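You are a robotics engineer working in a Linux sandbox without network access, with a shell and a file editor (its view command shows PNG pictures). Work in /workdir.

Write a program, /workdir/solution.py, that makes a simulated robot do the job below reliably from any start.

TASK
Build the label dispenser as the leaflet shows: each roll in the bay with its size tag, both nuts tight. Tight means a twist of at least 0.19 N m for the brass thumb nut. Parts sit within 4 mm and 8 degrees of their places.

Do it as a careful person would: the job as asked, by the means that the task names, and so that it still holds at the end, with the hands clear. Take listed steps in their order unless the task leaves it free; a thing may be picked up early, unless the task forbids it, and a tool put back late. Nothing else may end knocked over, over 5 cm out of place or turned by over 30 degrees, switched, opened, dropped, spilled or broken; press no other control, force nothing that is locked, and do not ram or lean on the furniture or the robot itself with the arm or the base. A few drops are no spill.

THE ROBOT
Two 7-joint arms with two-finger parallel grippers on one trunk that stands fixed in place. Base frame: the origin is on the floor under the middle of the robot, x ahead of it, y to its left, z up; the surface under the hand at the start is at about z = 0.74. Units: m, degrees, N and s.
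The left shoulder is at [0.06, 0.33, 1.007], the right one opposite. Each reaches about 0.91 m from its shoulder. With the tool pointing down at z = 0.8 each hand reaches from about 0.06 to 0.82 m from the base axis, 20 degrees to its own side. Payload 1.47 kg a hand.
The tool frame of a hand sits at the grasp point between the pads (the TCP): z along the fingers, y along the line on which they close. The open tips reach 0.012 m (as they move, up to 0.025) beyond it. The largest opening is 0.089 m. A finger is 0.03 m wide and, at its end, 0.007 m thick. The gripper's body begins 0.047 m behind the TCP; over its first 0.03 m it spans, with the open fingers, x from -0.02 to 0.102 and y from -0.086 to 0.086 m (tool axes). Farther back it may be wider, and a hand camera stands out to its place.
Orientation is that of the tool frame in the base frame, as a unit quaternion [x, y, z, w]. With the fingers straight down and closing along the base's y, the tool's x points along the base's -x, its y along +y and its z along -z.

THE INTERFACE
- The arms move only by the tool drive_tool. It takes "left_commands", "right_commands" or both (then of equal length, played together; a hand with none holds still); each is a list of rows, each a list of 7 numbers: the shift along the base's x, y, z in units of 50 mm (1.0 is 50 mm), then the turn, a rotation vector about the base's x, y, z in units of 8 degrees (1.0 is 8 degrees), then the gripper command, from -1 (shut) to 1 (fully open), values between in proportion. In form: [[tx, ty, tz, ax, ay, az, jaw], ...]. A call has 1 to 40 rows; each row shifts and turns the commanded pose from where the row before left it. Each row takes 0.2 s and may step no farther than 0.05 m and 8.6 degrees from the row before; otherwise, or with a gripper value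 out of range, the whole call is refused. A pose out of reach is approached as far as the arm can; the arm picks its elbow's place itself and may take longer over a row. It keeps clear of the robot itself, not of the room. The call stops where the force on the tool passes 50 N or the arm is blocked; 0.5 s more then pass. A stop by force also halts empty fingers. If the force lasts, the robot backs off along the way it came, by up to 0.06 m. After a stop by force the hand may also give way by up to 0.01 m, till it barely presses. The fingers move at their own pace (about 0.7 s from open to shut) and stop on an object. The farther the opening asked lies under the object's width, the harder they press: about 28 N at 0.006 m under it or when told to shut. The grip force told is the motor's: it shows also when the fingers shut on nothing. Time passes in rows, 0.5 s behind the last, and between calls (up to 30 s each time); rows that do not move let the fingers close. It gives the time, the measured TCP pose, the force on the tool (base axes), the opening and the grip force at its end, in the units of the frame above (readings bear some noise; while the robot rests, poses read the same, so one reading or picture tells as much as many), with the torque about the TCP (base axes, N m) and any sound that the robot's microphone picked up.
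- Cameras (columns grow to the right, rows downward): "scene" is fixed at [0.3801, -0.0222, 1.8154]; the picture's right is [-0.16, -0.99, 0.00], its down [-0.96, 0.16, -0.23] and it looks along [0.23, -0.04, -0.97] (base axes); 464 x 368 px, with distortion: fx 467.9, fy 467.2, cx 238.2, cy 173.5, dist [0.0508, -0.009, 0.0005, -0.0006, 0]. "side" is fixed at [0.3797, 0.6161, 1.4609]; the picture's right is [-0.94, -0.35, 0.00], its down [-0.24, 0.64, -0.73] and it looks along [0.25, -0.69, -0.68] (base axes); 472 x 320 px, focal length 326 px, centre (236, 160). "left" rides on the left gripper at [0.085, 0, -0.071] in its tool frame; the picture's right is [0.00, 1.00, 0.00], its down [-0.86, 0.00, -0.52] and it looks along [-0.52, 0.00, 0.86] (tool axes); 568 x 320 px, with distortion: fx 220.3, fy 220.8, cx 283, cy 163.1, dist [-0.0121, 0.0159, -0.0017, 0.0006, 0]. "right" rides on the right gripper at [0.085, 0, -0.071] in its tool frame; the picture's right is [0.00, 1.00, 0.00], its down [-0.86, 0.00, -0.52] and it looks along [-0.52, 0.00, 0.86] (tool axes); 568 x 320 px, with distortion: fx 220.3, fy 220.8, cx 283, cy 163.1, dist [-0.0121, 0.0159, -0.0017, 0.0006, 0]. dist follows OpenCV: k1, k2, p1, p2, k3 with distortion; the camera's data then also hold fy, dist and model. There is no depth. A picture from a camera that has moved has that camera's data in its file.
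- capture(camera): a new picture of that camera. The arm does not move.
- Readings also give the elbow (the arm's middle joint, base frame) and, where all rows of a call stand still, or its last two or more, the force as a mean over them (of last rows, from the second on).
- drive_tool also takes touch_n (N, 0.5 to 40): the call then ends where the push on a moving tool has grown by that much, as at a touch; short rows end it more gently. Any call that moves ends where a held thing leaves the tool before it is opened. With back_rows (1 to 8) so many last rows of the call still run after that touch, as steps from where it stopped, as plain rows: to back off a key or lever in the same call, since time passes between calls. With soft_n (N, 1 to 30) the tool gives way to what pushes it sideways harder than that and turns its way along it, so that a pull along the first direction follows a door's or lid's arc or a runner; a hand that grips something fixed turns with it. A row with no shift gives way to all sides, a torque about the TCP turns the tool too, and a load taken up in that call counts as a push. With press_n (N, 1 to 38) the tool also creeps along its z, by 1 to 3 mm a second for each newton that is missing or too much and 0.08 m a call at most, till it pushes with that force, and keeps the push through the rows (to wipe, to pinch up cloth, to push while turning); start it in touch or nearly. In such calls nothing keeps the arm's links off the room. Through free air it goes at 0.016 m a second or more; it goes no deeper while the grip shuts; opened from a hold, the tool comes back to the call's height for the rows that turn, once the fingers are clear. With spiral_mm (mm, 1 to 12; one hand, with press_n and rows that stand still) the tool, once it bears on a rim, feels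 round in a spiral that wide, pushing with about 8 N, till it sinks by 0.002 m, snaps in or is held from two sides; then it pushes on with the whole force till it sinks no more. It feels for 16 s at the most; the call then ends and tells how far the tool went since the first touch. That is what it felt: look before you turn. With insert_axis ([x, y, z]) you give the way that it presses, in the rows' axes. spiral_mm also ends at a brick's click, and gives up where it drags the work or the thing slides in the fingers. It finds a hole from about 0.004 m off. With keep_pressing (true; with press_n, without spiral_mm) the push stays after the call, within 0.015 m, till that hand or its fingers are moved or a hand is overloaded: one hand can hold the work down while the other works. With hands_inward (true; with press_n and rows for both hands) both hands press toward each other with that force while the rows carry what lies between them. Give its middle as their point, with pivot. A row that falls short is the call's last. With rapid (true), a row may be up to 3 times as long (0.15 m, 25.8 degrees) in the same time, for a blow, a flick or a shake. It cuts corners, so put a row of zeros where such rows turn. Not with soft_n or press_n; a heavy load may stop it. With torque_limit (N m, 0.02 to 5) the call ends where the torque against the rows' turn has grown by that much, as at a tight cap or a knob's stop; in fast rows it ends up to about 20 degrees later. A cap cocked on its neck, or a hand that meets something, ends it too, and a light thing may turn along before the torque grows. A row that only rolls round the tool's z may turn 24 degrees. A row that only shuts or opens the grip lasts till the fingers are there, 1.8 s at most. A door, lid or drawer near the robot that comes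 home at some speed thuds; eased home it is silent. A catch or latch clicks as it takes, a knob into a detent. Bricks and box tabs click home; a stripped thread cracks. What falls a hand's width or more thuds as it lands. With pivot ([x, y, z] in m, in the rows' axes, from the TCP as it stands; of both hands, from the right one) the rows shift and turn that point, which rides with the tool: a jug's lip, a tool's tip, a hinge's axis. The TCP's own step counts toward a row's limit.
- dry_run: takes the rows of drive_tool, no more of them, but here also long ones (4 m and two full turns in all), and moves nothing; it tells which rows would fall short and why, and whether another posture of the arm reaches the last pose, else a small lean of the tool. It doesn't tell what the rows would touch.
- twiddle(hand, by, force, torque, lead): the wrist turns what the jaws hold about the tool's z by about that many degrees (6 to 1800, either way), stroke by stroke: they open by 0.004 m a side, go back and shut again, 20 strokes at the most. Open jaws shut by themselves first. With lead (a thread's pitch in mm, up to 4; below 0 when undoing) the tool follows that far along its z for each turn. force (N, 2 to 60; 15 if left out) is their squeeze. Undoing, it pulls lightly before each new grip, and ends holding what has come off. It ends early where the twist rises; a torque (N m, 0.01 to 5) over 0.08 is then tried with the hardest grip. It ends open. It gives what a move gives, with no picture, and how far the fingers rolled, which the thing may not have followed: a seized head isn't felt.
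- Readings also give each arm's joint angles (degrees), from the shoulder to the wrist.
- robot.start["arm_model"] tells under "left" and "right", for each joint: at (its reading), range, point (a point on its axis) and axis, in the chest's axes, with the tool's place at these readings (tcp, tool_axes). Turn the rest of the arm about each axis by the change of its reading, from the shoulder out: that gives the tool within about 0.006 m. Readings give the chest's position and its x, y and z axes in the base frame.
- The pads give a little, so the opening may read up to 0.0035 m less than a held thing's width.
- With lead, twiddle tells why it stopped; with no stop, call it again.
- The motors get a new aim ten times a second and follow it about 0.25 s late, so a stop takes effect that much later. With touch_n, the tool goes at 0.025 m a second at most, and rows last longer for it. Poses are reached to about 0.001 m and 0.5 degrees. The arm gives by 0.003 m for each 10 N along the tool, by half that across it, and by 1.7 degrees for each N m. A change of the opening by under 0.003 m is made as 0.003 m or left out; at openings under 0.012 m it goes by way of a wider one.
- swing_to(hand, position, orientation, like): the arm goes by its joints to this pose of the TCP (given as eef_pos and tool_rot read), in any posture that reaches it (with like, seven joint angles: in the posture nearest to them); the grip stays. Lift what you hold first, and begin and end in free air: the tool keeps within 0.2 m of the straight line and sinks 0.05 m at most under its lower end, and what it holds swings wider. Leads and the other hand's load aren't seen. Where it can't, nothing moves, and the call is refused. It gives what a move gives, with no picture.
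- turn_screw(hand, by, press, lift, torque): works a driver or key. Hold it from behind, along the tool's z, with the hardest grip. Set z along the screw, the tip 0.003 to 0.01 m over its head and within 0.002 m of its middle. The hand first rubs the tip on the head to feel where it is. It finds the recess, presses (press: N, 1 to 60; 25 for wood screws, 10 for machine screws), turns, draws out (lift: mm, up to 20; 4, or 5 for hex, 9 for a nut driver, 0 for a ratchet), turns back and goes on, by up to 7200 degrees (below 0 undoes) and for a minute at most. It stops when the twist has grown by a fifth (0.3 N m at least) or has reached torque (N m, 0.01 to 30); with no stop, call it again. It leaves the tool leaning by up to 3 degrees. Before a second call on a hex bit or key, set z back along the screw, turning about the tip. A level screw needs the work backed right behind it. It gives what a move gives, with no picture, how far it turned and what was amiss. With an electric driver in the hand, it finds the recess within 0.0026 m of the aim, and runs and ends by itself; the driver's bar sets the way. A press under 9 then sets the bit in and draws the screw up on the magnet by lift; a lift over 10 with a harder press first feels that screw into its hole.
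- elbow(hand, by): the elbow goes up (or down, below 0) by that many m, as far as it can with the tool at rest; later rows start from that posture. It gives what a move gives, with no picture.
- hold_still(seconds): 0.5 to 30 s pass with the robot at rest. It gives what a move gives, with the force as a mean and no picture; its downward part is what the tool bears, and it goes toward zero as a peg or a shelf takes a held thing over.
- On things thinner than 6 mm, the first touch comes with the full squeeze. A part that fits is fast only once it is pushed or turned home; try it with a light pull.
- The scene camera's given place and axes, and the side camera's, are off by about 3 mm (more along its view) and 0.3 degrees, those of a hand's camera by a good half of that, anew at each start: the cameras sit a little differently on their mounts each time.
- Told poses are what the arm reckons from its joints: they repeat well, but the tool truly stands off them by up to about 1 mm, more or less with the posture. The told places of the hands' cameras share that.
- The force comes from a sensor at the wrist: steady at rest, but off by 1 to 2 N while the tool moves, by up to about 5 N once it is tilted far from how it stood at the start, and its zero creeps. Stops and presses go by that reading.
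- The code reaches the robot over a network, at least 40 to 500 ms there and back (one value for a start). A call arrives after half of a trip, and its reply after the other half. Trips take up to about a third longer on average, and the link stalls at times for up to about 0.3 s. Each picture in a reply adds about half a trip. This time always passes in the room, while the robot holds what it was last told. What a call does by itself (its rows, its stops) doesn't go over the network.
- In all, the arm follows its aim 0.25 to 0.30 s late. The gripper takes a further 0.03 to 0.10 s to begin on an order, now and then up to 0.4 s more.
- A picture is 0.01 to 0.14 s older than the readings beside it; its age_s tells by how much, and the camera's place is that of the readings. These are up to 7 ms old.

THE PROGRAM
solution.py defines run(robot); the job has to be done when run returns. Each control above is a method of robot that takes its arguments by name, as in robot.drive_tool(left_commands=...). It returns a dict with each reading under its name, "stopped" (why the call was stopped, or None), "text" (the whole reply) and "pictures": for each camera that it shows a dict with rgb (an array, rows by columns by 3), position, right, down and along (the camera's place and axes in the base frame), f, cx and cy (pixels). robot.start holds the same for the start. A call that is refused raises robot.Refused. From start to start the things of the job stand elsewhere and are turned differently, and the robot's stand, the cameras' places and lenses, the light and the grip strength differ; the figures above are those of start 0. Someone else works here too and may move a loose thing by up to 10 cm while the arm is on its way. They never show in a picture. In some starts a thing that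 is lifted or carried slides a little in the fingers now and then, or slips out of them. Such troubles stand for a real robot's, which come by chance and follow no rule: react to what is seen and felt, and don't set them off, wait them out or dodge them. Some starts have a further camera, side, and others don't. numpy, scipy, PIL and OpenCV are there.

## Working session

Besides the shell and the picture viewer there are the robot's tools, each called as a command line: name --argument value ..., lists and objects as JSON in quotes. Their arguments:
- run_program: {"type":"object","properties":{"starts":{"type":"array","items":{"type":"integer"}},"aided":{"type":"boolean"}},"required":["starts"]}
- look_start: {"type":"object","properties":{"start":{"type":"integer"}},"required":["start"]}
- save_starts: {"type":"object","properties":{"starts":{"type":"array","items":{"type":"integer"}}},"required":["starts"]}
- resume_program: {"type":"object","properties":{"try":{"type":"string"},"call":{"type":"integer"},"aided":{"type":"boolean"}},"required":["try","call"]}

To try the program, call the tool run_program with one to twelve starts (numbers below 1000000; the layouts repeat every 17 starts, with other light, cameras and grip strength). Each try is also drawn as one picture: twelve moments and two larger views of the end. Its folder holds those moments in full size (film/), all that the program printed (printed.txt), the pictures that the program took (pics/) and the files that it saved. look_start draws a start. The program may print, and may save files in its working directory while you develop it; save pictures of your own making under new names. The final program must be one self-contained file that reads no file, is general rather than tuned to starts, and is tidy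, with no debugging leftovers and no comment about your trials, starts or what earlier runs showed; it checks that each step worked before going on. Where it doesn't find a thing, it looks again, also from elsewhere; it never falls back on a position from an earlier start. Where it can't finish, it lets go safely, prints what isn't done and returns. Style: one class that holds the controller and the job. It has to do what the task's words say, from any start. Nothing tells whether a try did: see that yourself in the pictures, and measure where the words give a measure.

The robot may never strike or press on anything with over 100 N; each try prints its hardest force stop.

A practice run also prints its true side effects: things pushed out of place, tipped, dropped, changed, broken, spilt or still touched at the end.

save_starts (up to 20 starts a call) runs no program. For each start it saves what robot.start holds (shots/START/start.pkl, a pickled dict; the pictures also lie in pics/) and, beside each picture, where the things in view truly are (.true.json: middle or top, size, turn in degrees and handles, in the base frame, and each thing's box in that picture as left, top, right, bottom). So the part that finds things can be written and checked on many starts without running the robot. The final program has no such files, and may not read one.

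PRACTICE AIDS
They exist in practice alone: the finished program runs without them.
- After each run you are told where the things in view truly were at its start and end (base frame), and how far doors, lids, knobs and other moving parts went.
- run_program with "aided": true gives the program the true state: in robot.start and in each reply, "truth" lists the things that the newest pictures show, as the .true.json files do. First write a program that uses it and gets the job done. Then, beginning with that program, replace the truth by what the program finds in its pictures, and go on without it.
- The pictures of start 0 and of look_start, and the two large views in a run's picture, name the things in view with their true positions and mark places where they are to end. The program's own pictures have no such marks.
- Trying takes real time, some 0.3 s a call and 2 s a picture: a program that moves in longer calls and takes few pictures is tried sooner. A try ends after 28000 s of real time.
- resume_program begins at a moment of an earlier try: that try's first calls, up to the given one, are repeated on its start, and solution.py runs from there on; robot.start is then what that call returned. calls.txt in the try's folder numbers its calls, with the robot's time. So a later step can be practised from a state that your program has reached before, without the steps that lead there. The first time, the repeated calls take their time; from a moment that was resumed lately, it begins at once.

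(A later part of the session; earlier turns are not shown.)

```bash
cd /workdir && cat src/h_look.py src/i_plan.py
```

```text
    # ------------------------------------------------------------ looking

    def true_pose(self, view):
        return shifted(view.told, self.drift[view.camera]) @ self.mount[view.camera]

    def look(self, camera):
        """A new picture, with the robot's own parts noted as things that hide others."""
        picture = self.robot.capture(camera=camera)['pictures'][camera]
        if camera not in self.cast:
            self.cast[camera] = colour_cast(picture)
        view = make_view(picture, self.cast[camera])
        view.camera, view.table = camera, self.table
        view.pose = self.true_pose(view)
        if camera in HANDS:
            self.misreadings[camera].append(view.told[:3, 3] - apply(self.reading(camera), LENS))
        view.blockers.append((STAND, np.eye(4), 0))
        for hand in HANDS:
            own = hand == camera
            view.blockers.append((self.hand(hand).seen if own else self.hand(hand).whole, self.tool(hand), (1 if own else 2) * MM))
            points = forward(self.arms[hand], self.joints(hand)[None])[1][0]
            for a, b in () if own else ((0, 3), (3, 5)):
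                R = Rotation.align_vectors([points[b] - points[a]], [Z])[0].as_matrix()
                view.blockers.append((LINK, pose(points[a], R), 0))
        return view

    def viewpoints(self, hand, points, distance, hiding=(), earlier=(), facing=None):
        """Tool poses, the best first, from which a hand's camera sees points well.

        earlier: places that they were seen from; facing: a line to look along, if possible."""
        centre = points.mean(0)
        aim = self.lens[hand][:3, :3] @ unit(np.array([0, -.15, 1]))
        pitches, fars = ((-25, -5, 15, 35), (1, 1.3, 1.7)) if facing is None else ((15, 30, 45), (1, 1.25, 1.5, 1.8, 2.2))
        tools = np.array([pose(centre - R @ (self.lens[hand][:3, 3] + distance * far * aim), R) for far in fars
                          for R in (downward(yaw, pitch) for yaw in range(0, 360, 20) for pitch in pitches)])
        joints, good = postures(self.arms[hand], tools)
        good[good] = self.in_free_air(hand, tools[good])
        if self.held[OTHER[hand]]:
            good[good] = self.arm_gap(hand, joints[good]) > .04
        tools, joints = tools[good], joints[good]
        eyes = (tools @ self.lens[hand])[:, :3, 3]
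        lines = unit(eyes - centre)
        cost = np.linalg.norm(eyes - centre, axis=1) / distance * .7 + np.abs(joints - self.joints(hand)).sum(1) / 900
        for eye in earlier:
            cost += 6 * np.maximum(lines @ unit(eye - centre) - .6, 0)
        if facing is not None:
            cost += 2 * (1 - np.abs(lines @ facing))
        near = [(m, inverse(T), grow) for m, T, grow in hiding if np.linalg.norm(T[:3, 3] - centre) < m.radius + .25]
        order = cost.argsort()[:40]
        for k in order:
            hidden = np.zeros(len(points), bool)
            for model, back, grow in near + [(hand_model(WIDEST).seen, inverse(tools[k]), 2 * MM)]:
                hidden |= blocked(model, apply(back, eyes[k]), apply(back, points), grow)
            local = apply(inverse(tools[k] @ self.lens[hand]), points)
            hidden |= (np.abs(local[:, :2]) > local[:, 2:] * [1.2, .68]).any(1)
            cost[k] += 3 * hidden.mean()
        return tools[sorted(order, key=lambda k: cost[k])]

    def turn_to(self, hand, points, distance, **wishes):
        """Moves a hand to where its camera sees points."""
        for T in self.viewpoints(hand, points, distance, **wishes)[:6]:
            try:
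                self.travel(hand, T)
            except Setback:
                continue
            if self.jaw[hand] < WIDEST:
                self.drive(hand, opening=WIDEST)
            return
        raise Setback('the %s hand finds no place to look from' % hand)

    def look_at(self, hand, points, distance, **wishes):
        self.turn_to(hand, points, distance, **wishes)
        return self.look(hand)

    def nearer_hand(self, position):
        return min(HANDS, key=lambda hand: np.linalg.norm(position - self.arms[hand].points[0]))

    def rough_base(self, view):
        """The base's pose by one picture, if it shows there."""
        kind, masks = self.base.kind, [open_pixels(view, [])]
        spread = np.array([8 * MM, 8 * MM, 1e-6, 1e-6, 1e-6, 3 * DEG])
        guesses = resting_poses(kind, [view], masks, [self.table], ((.6, 0), (.3, .5)), self.rng)
        guesses = [T @ pose(rotation=turn(Z, a)) for T in best_poses(kind, [view], masks, guesses, spread, self.rng, 2)
                   for a in (0, 180)]
        fits = [refine(kind, [view], shaken(kind, [view], T, [], spread * .7, self.rng), [], spread) for T in guesses]
        fit = max(fits, key=lambda fit: fit.quality, default=None)
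        if fit and fit.colour > .6 and fit.edges > .55:
            return fit.pose

    def find_base(self):
        """Finds the base, from the scene camera or else from a hand, and looks at it closely with both hands."""
        for hand in HANDS:
            self.park(hand)
        self.base.pose = self.rough_base(self.look('scene'))
        for hand, y in product(HANDS, (0, .15, -.15)):
            if self.base.pose is None:
                self.base.pose = self.rough_base(self.look_at(hand, np.array([[.55, y, self.table]]), .3))
        if self.base.pose is None:
            raise Setback('the base is nowhere to be seen')
        corners = apply(self.base.pose, np.array(list(product((-.08, 0, .08), (-.14, 0, .14), (.01,)))))
        views = []
        for hand in HANDS[::-1]:
            for _ in range(3):
                views.append(self.look_at(hand, corners, .24, earlier=[v.pose[:3, 3] for v in views if v.camera == hand]))
        self.calibrate(views)
        return views

    def calibrate(self, views):
        """Fits the base's pose and the cameras' seats to the pictures of the base and of the fingers."""
        kind, fingers = self.base.kind, fingertip_model(self.opening('left'))
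        own = []
        for hand in HANDS:
            seat, eye = inverse(self.lens[hand]), self.lens[hand][:3, 3]
            keep = fingers.points[:, 2] > fingers.corners[:, 2].max() - 27 * MM
            keep &= ~blocked(fingers, eye, 2 * fingers.points - eye, -.25 * MM)
            terms = [(view, fingers.points[keep][k::2], fingers.tangents[keep][k::2])
                     for k, view in zip((0, 1, 0), (v for v in views if v.camera == hand))]
            x = align(terms, lambda x: [inverse(twist(x)) @ seat] * len(terms), [2 * MM] * 3 + [.17 * DEG] * 3,
                      (7, 6, 5, 4, 3, 3, 2, 2, 1.5, 1, 1, .7))[0]
            self.mount[hand] = twist(x)
            own += terms
        for view in views:
            view.pose = self.true_pose(view)

        spread = np.array([4 * MM, 4 * MM, 2 * MM, 1e-6, 1e-6, .7 * DEG])
        guesses = [shaken(kind, views, self.base.pose, [], spread * k, self.rng) for k in (1, 1.5, 2, 2)]
        fit = max((refine(kind, views, T, [], spread) for T in guesses), key=lambda fit: fit.edges)
        if fit.edges < .45:
            raise Setback('the base does not show clearly')

        terms = [(view, *visible_edges(view, kind.model, fit.pose, [], 2)) for view in views] + own

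        def unpack(x):
            return (nudged(fit.pose, x[:6]), dict(zip(HANDS, x[6:12].reshape(2, 3))),
                    {hand: self.mount[hand] @ twist(d) for hand, d in zip(HANDS, x[12:24].reshape(2, 6))})

        def transforms(x):
            base, drift, mount = unpack(x)
            cameras = [nudged(shifted(v.told, drift[v.camera]) @ mount[v.camera], d) for v, d in zip(views, x[24:].reshape(-1, 6))]
            return ([inverse(camera) @ base for camera in cameras] +
                    [inverse(self.lens[v.camera] @ mount[v.camera]) for v, _, _ in own])

        x = align(terms, transforms, np.r_[spread, [.5 * MM] * 6, ([1.5 * MM] * 3 + [.17 * DEG] * 3) * 2,
                                          ([.3 * MM] * 3 + [.035 * DEG] * 3) * len(views)])[0]
        self.base.pose, drift, mount = unpack(x)
        self.drift.update(drift)
        self.mount.update(mount)
        self.table = self.base.pose[2, 3]
        for view in views:
            view.pose = self.true_pose(view)

    def scan(self, areas, distance, rounds=2, views=()):
        """Pictures of areas (centre, half sizes) of the table, each from several sides."""
        new = []
        for centre, half in areas:
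            points = centre + np.array(list(product((-1, 0, 1), (-1, 0, 1), (0,)))) * [*half, 0]
            hand = self.nearer_hand(centre)
            earlier = [v.pose[:3, 3] for v in views if angle(v.pose[:3, 2], centre - v.pose[:3, 3]) < 25]
            for _ in range(rounds):
                try:
                    new.append(self.look_at(hand, points, distance, earlier=earlier))
                    earlier.append(new[-1].pose[:3, 3])
                except Setback:
                    break
        return new

    def table_areas(self):
        """The table round the base, in pieces that fit into one picture."""
        spots = [(x, y) for y in (-.3, .31) for x in (-.15, .03)] + [(-.17, 0)]
        return [(apply(self.base.pose, [x, y, .02]), (.1, .13)) for x, y in spots]

    def map_table(self, views):
        """Notes where the trays are, and where table and trays are bare and smooth."""
        x, y = np.meshgrid(*(np.arange(2, n, 4) + corner for n, corner in zip(MAP_SIZE, MAP_CORNER)), indexing='ij')
        middle, half = self.work_area()
        inside = (np.abs(x * MM - middle[0]) < half[0]) & (np.abs(y * MM - middle[1]) < half[1])
        points = np.c_[x[inside] * MM, y[inside] * MM, np.full(inside.sum(), self.table + 7 * MM)]
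        known = [(model, T, 2 * MM) for model, T, _ in self.shapes() + self.fixed_shapes()]
        sums = np.zeros((3, len(points)))
        for view in views:
            rays = points - view.pose[:3, 3]
            weight = np.maximum(-unit(rays)[:, 2] - .3, 0) / (rays ** 2).sum(1) * in_sight(view, points, known)
            pixels = project(view, apply(inverse(view.pose), points))
            slope = np.sqrt(sum(sample(image, pixels) ** 2 for image in view.slope).sum(1))
            sums += weight * [np.ones(len(points)), sample(view.colours[COLOURS.index('wood')], pixels) / 255, np.minimum(slope, .06)]
        seen = sums[0] > 1
        for grid, values in ((self.wood, sums[1] > .3 * sums[0]), (self.bare, sums[2] < .022 * sums[0])):
            grid[inside] = np.where(seen, values, grid[inside])
        trays = cv2.morphologyEx(self.wood, cv2.MORPH_OPEN, np.ones((2, 2)))
        trays = cv2.morphologyEx(trays, cv2.MORPH_CLOSE, np.ones((5, 5)))
        self.boards = np.kron(trays, np.full((4, 4), 8 * MM, np.float32))

    # ------------------------------------------------------------ finding the parts

    def work_area(self):
        """Middle and half sizes of the table's part that the kit is spread over."""
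        return apply(self.base.pose, -.02 * X), (.235, .59)

    def fixed_shapes(self):
        return [(self.base.kind.model, self.base.pose, .2 * MM), (LEAFLET, self.base.pose, 0)]

    def fit(self, part, views, T, spread, frame=np.eye(3), slide=.012):
        """Fits a part to the pictures, from a pose that is known within spread (along the frame's axes)."""
        kind, known = part.kind, self.shapes([part]) + self.fixed_shapes()
        views = [dulled(view) for view in views] if kind.glossy else views
        fits = []
        for start in (T, shaken(kind, views, T, known, spread, self.rng, frame)):
            if kind.model.radius > .1:
                start = slid(kind, views, refine(kind, views, start, known, spread, frame, ((2, 1.5, 1),)).pose, known, slide)
            fits.append(refine(kind, views, start, known, 2 * spread, frame))
        return max(fits, key=lambda fit: fit.quality)

    def fit_loose(self, part, views, T, slide=.012):
        """Fits a part that lies about; a round one is also tried the other way round."""
        spread = loose_spread(part.kind)
        fit = self.fit(part, views, T, spread, slide=slide)
        if len(part.kind.symmetries) == 24:
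            flipped = self.fit(part, views, fit.pose @ pose(rotation=turn(X, 180)), spread)
            return max(fit, flipped, key=lambda fit: fit.quality)
        return fit

    def search(self, part, views, area=None, on_base=False):
        """Looks for a part in pictures, leaving out what other parts account for. Tells whether it is there."""
        kind = part.kind
        masks = [open_pixels(view, self.shapes([part]) + self.fixed_shapes()[on_base:]) for view in views]
        levels = self.table + np.array([0, 8, 8, 16] + [8, 21, 28, 38, 62] * on_base) * MM
        guesses = resting_poses(kind, views, masks, levels, area or self.work_area(), self.rng)
        swing = min(25 * DEG, 8 * MM / kind.model.radius)
        spread = np.array([6 * MM, 6 * MM, 2 * MM, swing / 3, swing / 3, swing])
        best = None
        for T in best_poses(kind, views, masks, guesses, spread, self.rng, 5):
            fit = self.fit_loose(part, views, T, .045)
            if convincing(fit) and (not best or fit.quality > best.quality):
                best = fit
            if best and best.edges > .64 and best.colour > .6:
                break
        if best:
            part.pose = best.pose
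        return bool(best)

    def survey(self):
        """Finds the base, the parts and the trays. What doesn't show is looked for again from other sides."""
        views = self.find_base()
        order = ('roll', 'red strip', 'divider', 'cheek', 'silver strip', 'roller', 'tag', 'nut')
        for rounds in (2, 1, 1):
            views += self.scan(self.table_areas(), .24, rounds, views)
            for name, part in product(order, self.parts):
                if part.kind.name.endswith(name) and part.pose is None:
                    self.search(part, views)
            if len(self.lying()) == len(self.parts):
                break
        self.map_table(views)

    # ------------------------------------------------------------ planning

    def seat(self, part):
        """Where a part is to end up."""
        return self.base.pose @ part.seat

    def release_pose(self, part):
        """Where a part is let go to get into its seat."""
        return shifted(self.seat(part), part.kind.drop * Z)

    def stances(self, hand, part, T, grips, tilt, but=()):
        """The tool poses in which a hand that comes straight down can take or leave a part at T.

        Each has its grip's number, the opening to use, the joint angles and a cost."""
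        kind = part.kind
        tools = ((settled(kind, T) @ kind.symmetries)[:, None] @ grips.poses).reshape(-1, 4, 4)
        slant, lean = (np.arccos(np.clip(value, -1, 1)) / DEG for value in (-tools[:, 2, 2], np.hypot(*tools[:, :2, 1].T)))
        index = np.flatnonzero((slant < tilt) & (lean < 32))
        tools, grip = tools[index], index % len(grips.poses)
        own = np.zeros(MAP_SIZE, np.float32)
        stamp(own, kind.model, T)
        cost, opening = np.full(len(tools), np.inf), np.zeros(len(tools), int)
        for play, margin, toll in ((6, 4, 0), (3, 4, .6), (6, 2, 1.5), (3, 2, 2)):
            wide = int(np.clip(grips.width + 2 * play, 13, WIDEST))
            left = np.flatnonzero(np.isinf(cost))
            ground = self.ground(margin, [part, *but])
            for heights, points in ((ground, hand_model(wide).fingers), (ground, hand_model(grips.width).fingers),
                                    (own, hand_model(wide - 3).fingers), (own, hand_model(wide).body),
                                    (self.ground(margin + 2, [part, *but]), hand_model(wide).body)):
                left = left[headroom(heights, tools[left], points) > MM]
            cost[left], opening[left] = toll, wide
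        cost += grips.costs[grip] / 2 + (slant[index] / 40) ** 2 + (lean[index] / 20) ** 2
        for bad in self.failed:
            cost += 2 * ((np.linalg.norm(tools[:, :2, 3] - bad[:2, 3], axis=1) < .012) & (tools[:, 2, 3] > bad[2, 3] - .06) &
                         (np.abs(tools[:, :3, 1] @ bad[:3, 1]) > .9))
        keep = np.flatnonzero(np.isfinite(cost))
        joints = np.zeros((len(tools), 7))
        for lift in (.12, 0):
            if len(keep):
                joints[keep], reached = postures(self.arms[hand], [shifted(tool, lift * Z) for tool in tools[keep]])
                keep = keep[reached]
        cost += .6 * np.linalg.norm(T[:3, 3] - self.arms[hand].points[0]) - .3 + np.abs(joints[:, 6]) / 900 + np.maximum(60 - joints[:, 3], 0) / 40
        return Record(tools=tools[keep], grip=grip[keep], opening=opening[keep], joints=joints[keep], cost=cost[keep])

    def plan(self, part, start, goal, but=(), memo=None):
        """The best way for one hand to take a part from one pose to another, if there is one."""
        memo = {} if memo is None else memo

        def stances(hand, T, tilt):
            key = hand, T.tobytes(), tilt
            if key not in memo:
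                memo[key] = self.stances(hand, part, T, part.kind.grips, tilt, but)
            return memo[key]

        best = None
        for tilt, enough in ((18, 1.6), (38, 2.6), (66, np.inf)):
            for hand in HANDS:
                take = stances(hand, start, tilt)
                if not len(take.tools):
                    continue
                leave = stances(hand, goal, tilt)
                i, j = np.nonzero(take.grip[:, None] == leave.grip)
                cost = take.cost[i] + leave.cost[j] + np.abs(take.joints[i] - leave.joints[j]).sum(1) / 600
                if len(cost) and (not best or cost.min() < best.cost):
                    i, j = i[cost.argmin()], j[cost.argmin()]
                    grip = part.kind.grips.poses[take.grip[i]]
                    best = Record(part=part, hand=hand, cost=cost.min(), grip=grip, aside=False,
                                  start=take.tools[i] @ inverse(grip), goal=leave.tools[j] @ inverse(grip),
                                  openings=(take.opening[i], leave.opening[j]))
            if best and best.cost < enough:
                break
        return best

    def clear_spots(self, part, near):
        """A few bare, level places beside the base and well away from all parts, the nearest first."""
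        ground = self.ground(0, [part])[2::4, 2::4]
        level = cv2.morphologyEx(ground, cv2.MORPH_GRADIENT, np.ones((2, 2))) < MM
        room, apart = (4 * MM * cv2.distanceTransform(np.uint8(free), cv2.DIST_L2, 3)
                       for free in (level & (cv2.medianBlur(self.bare, 3) > 0), ground < self.table + .01))
        size = part.kind.model.radius
        i, j = np.nonzero((room > .45 * size + .008) & (apart > size + .012))
        spots = np.c_[(np.c_[i, j] * 4 + 2 + MAP_CORNER) * MM, ground[i, j]]
        cost = np.linalg.norm(spots - near, axis=1) - 2 * np.minimum(apart[i, j], size + .05) - 3 * np.minimum(room[i, j], .035)
        cost[apply(inverse(self.base.pose), spots)[:, 0] > .09] = np.inf
        found = []
        while len(found) < 6 and np.isfinite(cost).any():
            found.append(spots[cost.argmin()])
            cost[np.linalg.norm(spots - found[-1], axis=1) < .07] = np.inf
        return found

    def plan_aside(self, part, near):
        """The best way to set a round part down at a clear spot from which it can go on to its seat."""
        kind, best, memo = part.kind, None, {}
        turns = [(kind.rests[0], 0)] + [(R, yaw) for R in kind.rests[:2] for yaw in range(0, 360, 90) if abs(R[2, 2]) < .5]
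        for k, spot in enumerate(self.clear_spots(part, near) if kind.round else ()):
            for rest, yaw in turns:
                R = self.base.pose[:3, :3] @ turn(Z, yaw) @ rest
                goal = pose(spot - (kind.model.corners @ R[2]).min() * Z, R)
                first = self.plan(part, part.pose, goal, memo=memo)
                second = first and self.plan(part, goal, self.release_pose(part), memo=memo)
                if second and (not best or first.cost + second.cost < best.total):
                    best, first.total, first.aside = first, first.cost + second.cost, True
            if best and best.total < 3 + 2 * k:
                break
        return best

    def neighbours(self, part, position, within):
        """The other loose parts near a place, the nearest first."""
        def distance(other):
            return depth(other.kind.model, apply(inverse(other.pose), [position]))[0]

        return sorted((p for p in self.lying([part]) if not p.done and distance(p) < within), key=distance)

    def make_room(self, roll, place):
        """The move that takes a roll further from a place."""
        return self.plan_aside(roll, roll.pose[:3, 3] + .15 * unit(roll.pose[:3, 3] - place))

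    def next_move(self, part):
        """What to do about a part: take it to its seat, take a roll out of its way, or set it down elsewhere."""
        goal, place = self.release_pose(part), part.pose[:3, 3]
        move = self.plan(part, part.pose, goal)
        cost = move.cost if move else np.inf
        if cost > 2.6:
            for other in self.neighbours(part, place, .1) + self.neighbours(part, goal[:3, 3], .1):
                freed = other.kind.name.endswith('roll') and self.plan(part, part.pose, goal, [other])
                aside = freed and freed.cost < cost - 1.4 and self.make_room(other, place)
                if aside:
                    return aside
        aside = cost > 4 and self.plan_aside(part, (place + goal[:3, 3]) / 2)
        if aside and aside.total + 1 < cost:
            return aside
        if not move:
            raise Setback('no hand can get at the %s' % part.kind.name)
        return move
```

```bash
cd /workdir && cat src/j_act.py src/k_job.py src/x_job.py
```

```text
    # ------------------------------------------------------------ finding a part again

    def outline(self, part):
        corners = part.kind.model.corners
        return apply(part.pose, corners[spread_out(corners, 8)])

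    def close_views(self, part, count=2, earlier=()):
        """Pictures of a part from several sides."""
        hand, views = self.nearer_hand(part.pose[:3, 3]), []
        for _ in range(count):
            views.append(self.look_at(hand, self.outline(part), .135 + .5 * part.kind.model.radius, hiding=self.shapes([part]),
                                      earlier=[view.pose[:3, 3] for view in (*earlier, *views)]))
        return views

    def fit_closely(self, part, views):
        """Fits a part near its noted pose. One that is too small to tell from afar is tried in all ways to lie."""
        kind, guesses = part.kind, [part.pose]
        if kind.round and kind.model.radius < .02:
            place = self.fit_loose(part, views, part.pose).pose[:3, 3]
            guesses += [pose(place)] + [pose(place, turn(Z, yaw) @ kind.rests[1]) for yaw in range(0, 180, 20)]
        return max((self.fit_loose(part, views, T) for T in guesses), key=lambda fit: fit.quality)

    def locate(self, part):
        """Looks closely at a part. If it is not where it was, searches round that place and then the whole table."""
        views = []
        for attempt in range(4):
            if part.pose is not None:
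                close = self.close_views(part, earlier=views[-2:] if attempt else ())
                fit = self.fit_closely(part, close)
                if convincing(fit):
                    part.pose = fit.pose
                    return close
                views += close
                area = np.r_[part.pose[:2, 3], self.table + .02], (.16, .16)
                if self.search(part, views, area, on_base=True):
                    continue
                views += self.scan([area], .27, 3, views)
                if self.search(part, views, area, on_base=True):
                    continue
            views += self.scan(self.table_areas() + [(apply(self.base.pose, .02 * Z), (.1, .15))], .24, 2, views)
            self.search(part, views, on_base=True)
        raise Setback('the %s is nowhere to be seen' % part.kind.name)

    def review(self, part, views):
        """Makes sure that the loose parts round a part are still where they were."""
        for other in self.neighbours(part, part.pose[:3, 3], .1):
            fit = self.fit_loose(other, views, other.pose)
            if fit.seen > .9 and (not convincing(fit) or np.linalg.norm(gap(other.pose, fit.pose)[:3]) > .005):
                self.locate(other)

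    # ------------------------------------------------------------ taking and leaving

    def lower(self, hand, target, force=4.5):
        """Goes down to a pose by feel. Tells how far short of it the hand has touched something."""
        last = shifted(target, .006 * Z)
        if self.tool(hand)[2, 3] < last[2, 3] + .003 or not self.drive(hand, last, step=.0035, wait=0, touch_n=force):
            self.drive(hand, target, step=.0015, wait=0, touch_n=force)
        return self.tool(hand)[2, 3] - target[2, 3]

    def rise(self, hand, height):
        """Draws a hand straight up, gently at first."""
        stopped = self.drive(hand, shifted(self.tool(hand), height * Z), step=.005, wait=0, touch_n=14)
        if stopped:
            raise Setback(stopped)

    def gripping(self, hand, part):
        width = part.kind.grips.width
        return max(width - 5, 1.2) < self.opening(hand) < width + 2.5

    def check_hold(self, hand):
        if not self.gripping(hand, self.held[hand]):
            raise Setback('the %s has slipped out of the fingers' % self.held[hand].kind.name)

    def pick(self, move, views):
        """Takes a part, after a last look from above it."""
        hand, part, kind = move.hand, move.part, move.part.kind
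        self.travel(hand, move.start @ move.grip, down=False)
        self.drive(hand, opening=move.openings[0], wait=2)
        view = self.look(hand)
        fit = self.fit(part, views + [view], part.pose, loose_spread(kind))
        known = self.shapes([part]) + self.fixed_shapes()
        last = judge(kind, [view], fit.pose, known)
        if last.seen > .15 and last.quality < .15 or outline_gap(kind, fit.pose, part.pose) > .012:
            raise Setback('the %s has been moved' % kind.name)
        own = [dulled(view) if kind.glossy else view]
        T = refine(kind, own, fit.pose, known, [.4 * MM] * 2 + [1e-6] * 4, reaches=((1.5, 1.2, 1, .8),)).pose
        across = (move.start @ move.grip)[:3, 1]
        T = shifted(fit.pose, across * np.clip(across @ (T - fit.pose)[:3, 3], -2 * MM, 2 * MM))
        move.start = nearest_twin(kind, settled(kind, T), move.start)
        target = move.start @ move.grip
        self.glide(hand, shifted(target, (self.tool(hand) - target)[2, 3] * Z), exact=True)
        if self.lower(hand, target) > 2.5 * MM:
            self.failed.append(target)
            raise Setback('the fingers touch something on the way to the %s' % kind.name)
        hold = inverse(move.grip)
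        hold[[0, 2], 3] = (inverse(self.tool(hand)) @ move.start)[[0, 2], 3]
        self.drive(hand, opening=0)
        if not self.gripping(hand, part):
            self.failed.append(target)
            self.drive(hand, opening=move.openings[0])
            raise Setback('the fingers miss the %s' % kind.name)
        self.held[hand], part.hold = part, hold
        self.rise(hand, .03)
        self.check_hold(hand)

    def watch(self, hand):
        """Takes the free hand to where it sees the side of what a hand holds, or the nearer end of a long part.

        Tells which cameras see it now."""
        part, other = self.held[hand], OTHER[hand]
        points = self.outline(part)
        towards = points[:, 1] * np.sign(self.arms[other].points[0, 1])
        hiding = self.shapes() + [(self.hand(hand).whole, self.tool(hand), 0)]
        try:
            self.turn_to(other, points[towards > towards.max() - .12], .17, hiding=hiding, facing=self.tool(hand)[:3, 1])
        except Setback:
            return [hand]
        return HANDS

    def steady_views(self, cameras):
        """Pictures whose places are corrected by the base."""
        views = [self.look(camera) for camera in cameras]
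        parts = [(p.kind.model, p.pose, 1.5 * MM) for p in self.parts if p.pose is not None]
        for view in views:
            anchor(view, self.base, parts)
        return views

    def measure_hold(self, hand, cameras):
        """Finds how a part really sits in the fingers. Tells how far that is from what was thought."""
        self.check_hold(hand)
        part, tool, views = self.held[hand], self.tool(hand), self.steady_views(cameras)
        kind, frame = part.kind, tool[:3, :3]
        known = self.shapes() + self.fixed_shapes()
        views = [dulled(view) for view in views] if kind.glossy else views
        spread = np.array([1.5 * MM, .7 * MM, 1.5 * MM, .2 * DEG, 1.5 * DEG, .2 * DEG])
        best = refine(kind, views, part.pose, known, spread, frame, ((2, 1.5, 1.2), (1, .8, .7)))
        for shift, swing in ((2, 2), (5, 5), (8, 14)):
            T = shaken(kind, views, part.pose, known, [shift * MM, 0, shift * MM, 0, swing * DEG, 0], self.rng, frame)
            fit = refine(kind, views, T, known, spread, frame)
            if kind.model.radius > .1:
                fit = refine(kind, views, slid(kind, views, fit.pose, known, 3 * shift * MM), known, spread, frame)
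            if fit.edges > best.edges + .04 / np.clip(fit.seen, .1, 1) and fit.colour > best.colour - .05:
                best = fit
        if best.edges < .35:
            return 0
        error = gap(part.pose, best.pose)
        pitch = error[3:] @ frame[:, 1]
        if abs(pitch) * kind.model.radius < MM:
            error[3:] -= pitch * frame[:, 1]
        part.pose = nudged(part.pose, error)
        part.hold = inverse(tool) @ part.pose
        return np.linalg.norm(error[:3]) + np.linalg.norm(error[3:]) * kind.model.radius

    def let_go(self, hand, opening):
        part = self.held[hand]
        self.held[hand] = part.hold = None
        self.drive(hand, opening=opening, wait=2)

    def set_down(self, hand, goal, opening):
        """Lowers a held part till it rests, and leaves it there."""
        part = self.held[hand]
        self.travel(hand, goal @ inverse(part.hold), down=False)
        self.check_hold(hand)
        self.lower(hand, shifted(goal, -.012 * Z) @ inverse(part.hold), 3.5)
        self.let_go(hand, opening)
        self.rise(hand, .03)

    def insert(self, hand, goal, opening):
        """Lowers a held part into its seat and leaves it there. Tells which cameras see it."""
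        part = self.held[hand]

        def tool(height):
            return shifted(goal, height * Z) @ inverse(part.hold)

        hover = part.kind.entry + .005
        self.travel(hand, tool(hover), down=False)
        self.check_hold(hand)
        if self.lower(hand, tool(hover + .004)) > 2 * MM:
            self.rise(hand, .02)
        cameras = self.watch(hand)
        for attempt, (along, across) in enumerate(((0, 0), (0, 0), (.6, .4), (-.6, -.4), (-.6, 1), (.6, -1), (0, 0))):
            for _ in range(3):
                change = self.measure_hold(hand, cameras)
                self.glide(hand, tool(max(hover, part.pose[2, 3] - goal[2, 3])), exact=True, step=.01)
                if change < 2 * MM:
                    break
            closing = tool(0)[:3, 1]
            aside = (along * np.cross(closing, Z) + across * closing) * MM
            self.glide(hand, shifted(tool(hover), aside), exact=True, step=.01)
            if self.lower(hand, shifted(tool(-1.5 * MM), aside), 8 + attempt) < 4 * MM:
                self.let_go(hand, opening)
                self.rise(hand, .04)
                return cameras
            self.check_hold(hand)
            self.rise(hand, goal[2, 3] + hover + .006 - part.pose[2, 3])
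        raise Setback('the %s does not go into its seat' % part.kind.name)

    def carry(self, move, views):
        """Makes a planned move. A part that won't go where it should is put back where it came from."""
        hand, part = move.hand, move.part
        try:
            self.pick(move, views)
            return (self.set_down if move.aside else self.insert)(hand, move.goal, move.openings[1])
        except Setback:
            if self.held[hand] and self.gripping(hand, part):
                self.set_down(hand, move.start, move.openings[0])
            raise

    def recover(self):
        """Opens the hands after a setback, low down if one still holds something, and draws them clear."""
        for hand, part in self.held.items():
            if part:
                if self.gripping(hand, part):
                    self.lower(hand, shifted(self.tool(hand), -.3 * Z))
                self.let_go(hand, min(max(part.kind.grips.width + 12, 20), WIDEST))
                part.pose = shifted(part.pose, (self.table + .025 - part.pose[2, 3]) * Z)
            if not self.in_free_air(hand, self.tool(hand)[None])[0]:
                self.drive(hand, shifted(self.tool(hand), .05 * Z), step=.01)

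    # ------------------------------------------------------------ the job

    def persist(self, step, *arguments, tries=8):
        """Does a step, starting it afresh after each setback."""
        for attempt in range(tries):
            try:
                return step(*arguments)
            except Setback as reason:
                print('Setback: %s.' % reason)
                self.recover()
                if attempt == tries - 1:
                    raise

    def sits(self, part, views, place):
        """Whether the pictures show a part in its place. Notes its pose if they show it at all."""
        kind = part.kind
        place = nearest_twin(kind, place, part.pose)
        spread = np.array([MM] * 3 + [min(4 * DEG, 1.5 * MM / kind.model.radius)] * 3)
        fit = refine(kind, [dulled(view) if kind.glossy else view for view in views], place,
                     self.shapes([part]) + self.fixed_shapes(), spread / 2, reaches=((1.5, 1.2, 1), (.8, .7)))
        fit = max(fit, self.fit(part, views, place, spread), key=lambda other: other.edges + .06 * (other is fit))
        if not convincing(fit):
            return False
        part.pose = fit.pose
        error = gap(nearest_twin(kind, place, fit.pose), fit.pose)
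        if kind.model.radius > .1:  # a slender part's turn about itself hardly shows
            error[3:] = np.cross(error[3:], place[:3, :3] @ kind.length)
        return np.linalg.norm(error[:3]) < 3.2 * MM and np.linalg.norm(error[3:]) < min(6 * DEG, 5 * MM / kind.model.radius)

    def place(self, part):
        """Gets a part into its seat, in as many moves as that takes."""
        goal = shifted(self.seat(part), part.kind.drop * part.kind.threaded * Z)
        for _ in range(7):
            views = self.locate(part)
            if np.linalg.norm(gap(part.pose, goal)[:3]) < .01 and self.sits(part, views, goal):
                return
            self.review(part, views)
            move = self.next_move(part)
            if move.part is not part:
                views = self.locate(move.part)
            cameras = self.carry(move, views)
            if not move.aside and self.sits(part, self.steady_views(cameras), goal):
                return
        raise Setback('the %s does not stay in its seat' % part.kind.name)

    def tighten(self, nut):
        """Runs a nut down its stud and tries its twist."""
        seat, grips = self.seat(nut), nut.kind.grips
        hand = self.nearer_hand(seat[:3, 3])
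        centre = np.r_[seat[:2, 3], np.clip(nut.pose[2, 3], seat[2, 3], seat[2, 3] + nut.kind.drop)]
        tools = np.array([pose(centre + (fingertip(grips.width) - 1) * MM * Z, self.base.pose[:3, :3] @ downward(yaw))
                          for yaw in range(0, 360, 15)])
        self.clear_sweep(nut, tools)
        self.park(OTHER[hand])
        joints, reached = postures(self.arms[hand], tools[::12])
        start = tools[::12][(np.abs(joints[:, 6]) + 999 * ~reached).argmin()]
        self.travel(hand, start, down=False)
        self.drive(hand, opening=grips.width + 12, wait=2)
        self.glide(hand, shifted(start, (self.tool(hand) - start)[2, 3] * Z), exact=True)
        if self.lower(hand, start) > 2.5 * MM:
            raise Setback('the fingers touch something on the way to the nut')
        for _ in range(5):
            reply = self.note(self.robot.twiddle(hand=hand, by=1080, force=15, torque=TWIST, lead=PITCH))
            if 'twist' in (reply['stopped'] or '') or self.tool(hand)[2, 3] < start[2, 3] - nut.kind.drop - 2 * MM:
                break
        self.glide(hand, shifted(self.tool(hand), (start - self.tool(hand))[:3, 3] * [1, 1, 0]), step=.002)
        self.drive(hand, opening=0)
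        rows = [[0, 0, 0, 0, 0, -1 / 8, -1]] * 25
        tight = self.gripping(hand, nut) and 'torque' in (self.note(self.robot.drive_tool(
            **{hand + '_commands': rows}, torque_limit=.85 * TWIST))['stopped'] or '')
        self.drive(hand, opening=grips.width + 12, wait=2)
        self.rise(hand, .04)
        nut.pose = seat
        if not self.sits(nut, self.close_views(nut), seat):
            self.locate(nut)
            raise Setback('the nut is not down on the strips')
        if not tight:
            raise Setback('the nut is not tight yet')

    def clear_sweep(self, nut, tools):
        """Takes rolls away that the hand would meet as it turns through some poses."""
        model = hand_model(nut.kind.grips.width + 14)
        for other in self.neighbours(nut, tools[0, :3, 3], .11):
            ground = np.zeros(MAP_SIZE, np.float32)
            stamp(ground, other.kind.model, other.pose)
            if headroom(widened(ground, 5), tools, np.vstack([model.fingers, model.body])).min() < .012:
                views = self.locate(other)
                move = self.make_room(other, tools[0, :3, 3])
                if move:
                    self.carry(move, views)
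                    self.locate(other)

    def build(self):
        """Puts in what is still missing, in the leaflet's order."""
        for part in self.parts:
            if not part.done:
                self.persist(self.place, part)
                if part.kind.threaded:
                    self.persist(self.tighten, part, tries=4)
                part.done = True

    def inspect(self):
        """Looks once more at the tags and rolls, which nothing holds down."""
        views = self.scan([(apply(self.base.pose, [-.02, y, .04]), (.08, .07)) for y in (-.07, .07)], .22, 3)
        for part in self.parts:
            if part.kind.name.endswith(('tag', 'roll')):
                part.done = self.sits(part, views, self.seat(part))

    def work(self):
        try:
            self.persist(self.survey, tries=3)
            self.build()
            self.inspect()
            self.build()
        except Setback:
            pass
        for hand in HANDS:
            try:
                self.persist(self.park, hand, tries=2)
            except Setback:
                print('The %s hand could not be taken aside.' % hand)
        left = [part.kind.name for part in self.parts if not part.done]
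        print('Not done: %s.' % ', '.join(left) if left else 'The dispenser is built.')


def run(robot):
    Assembler(robot).work()
```

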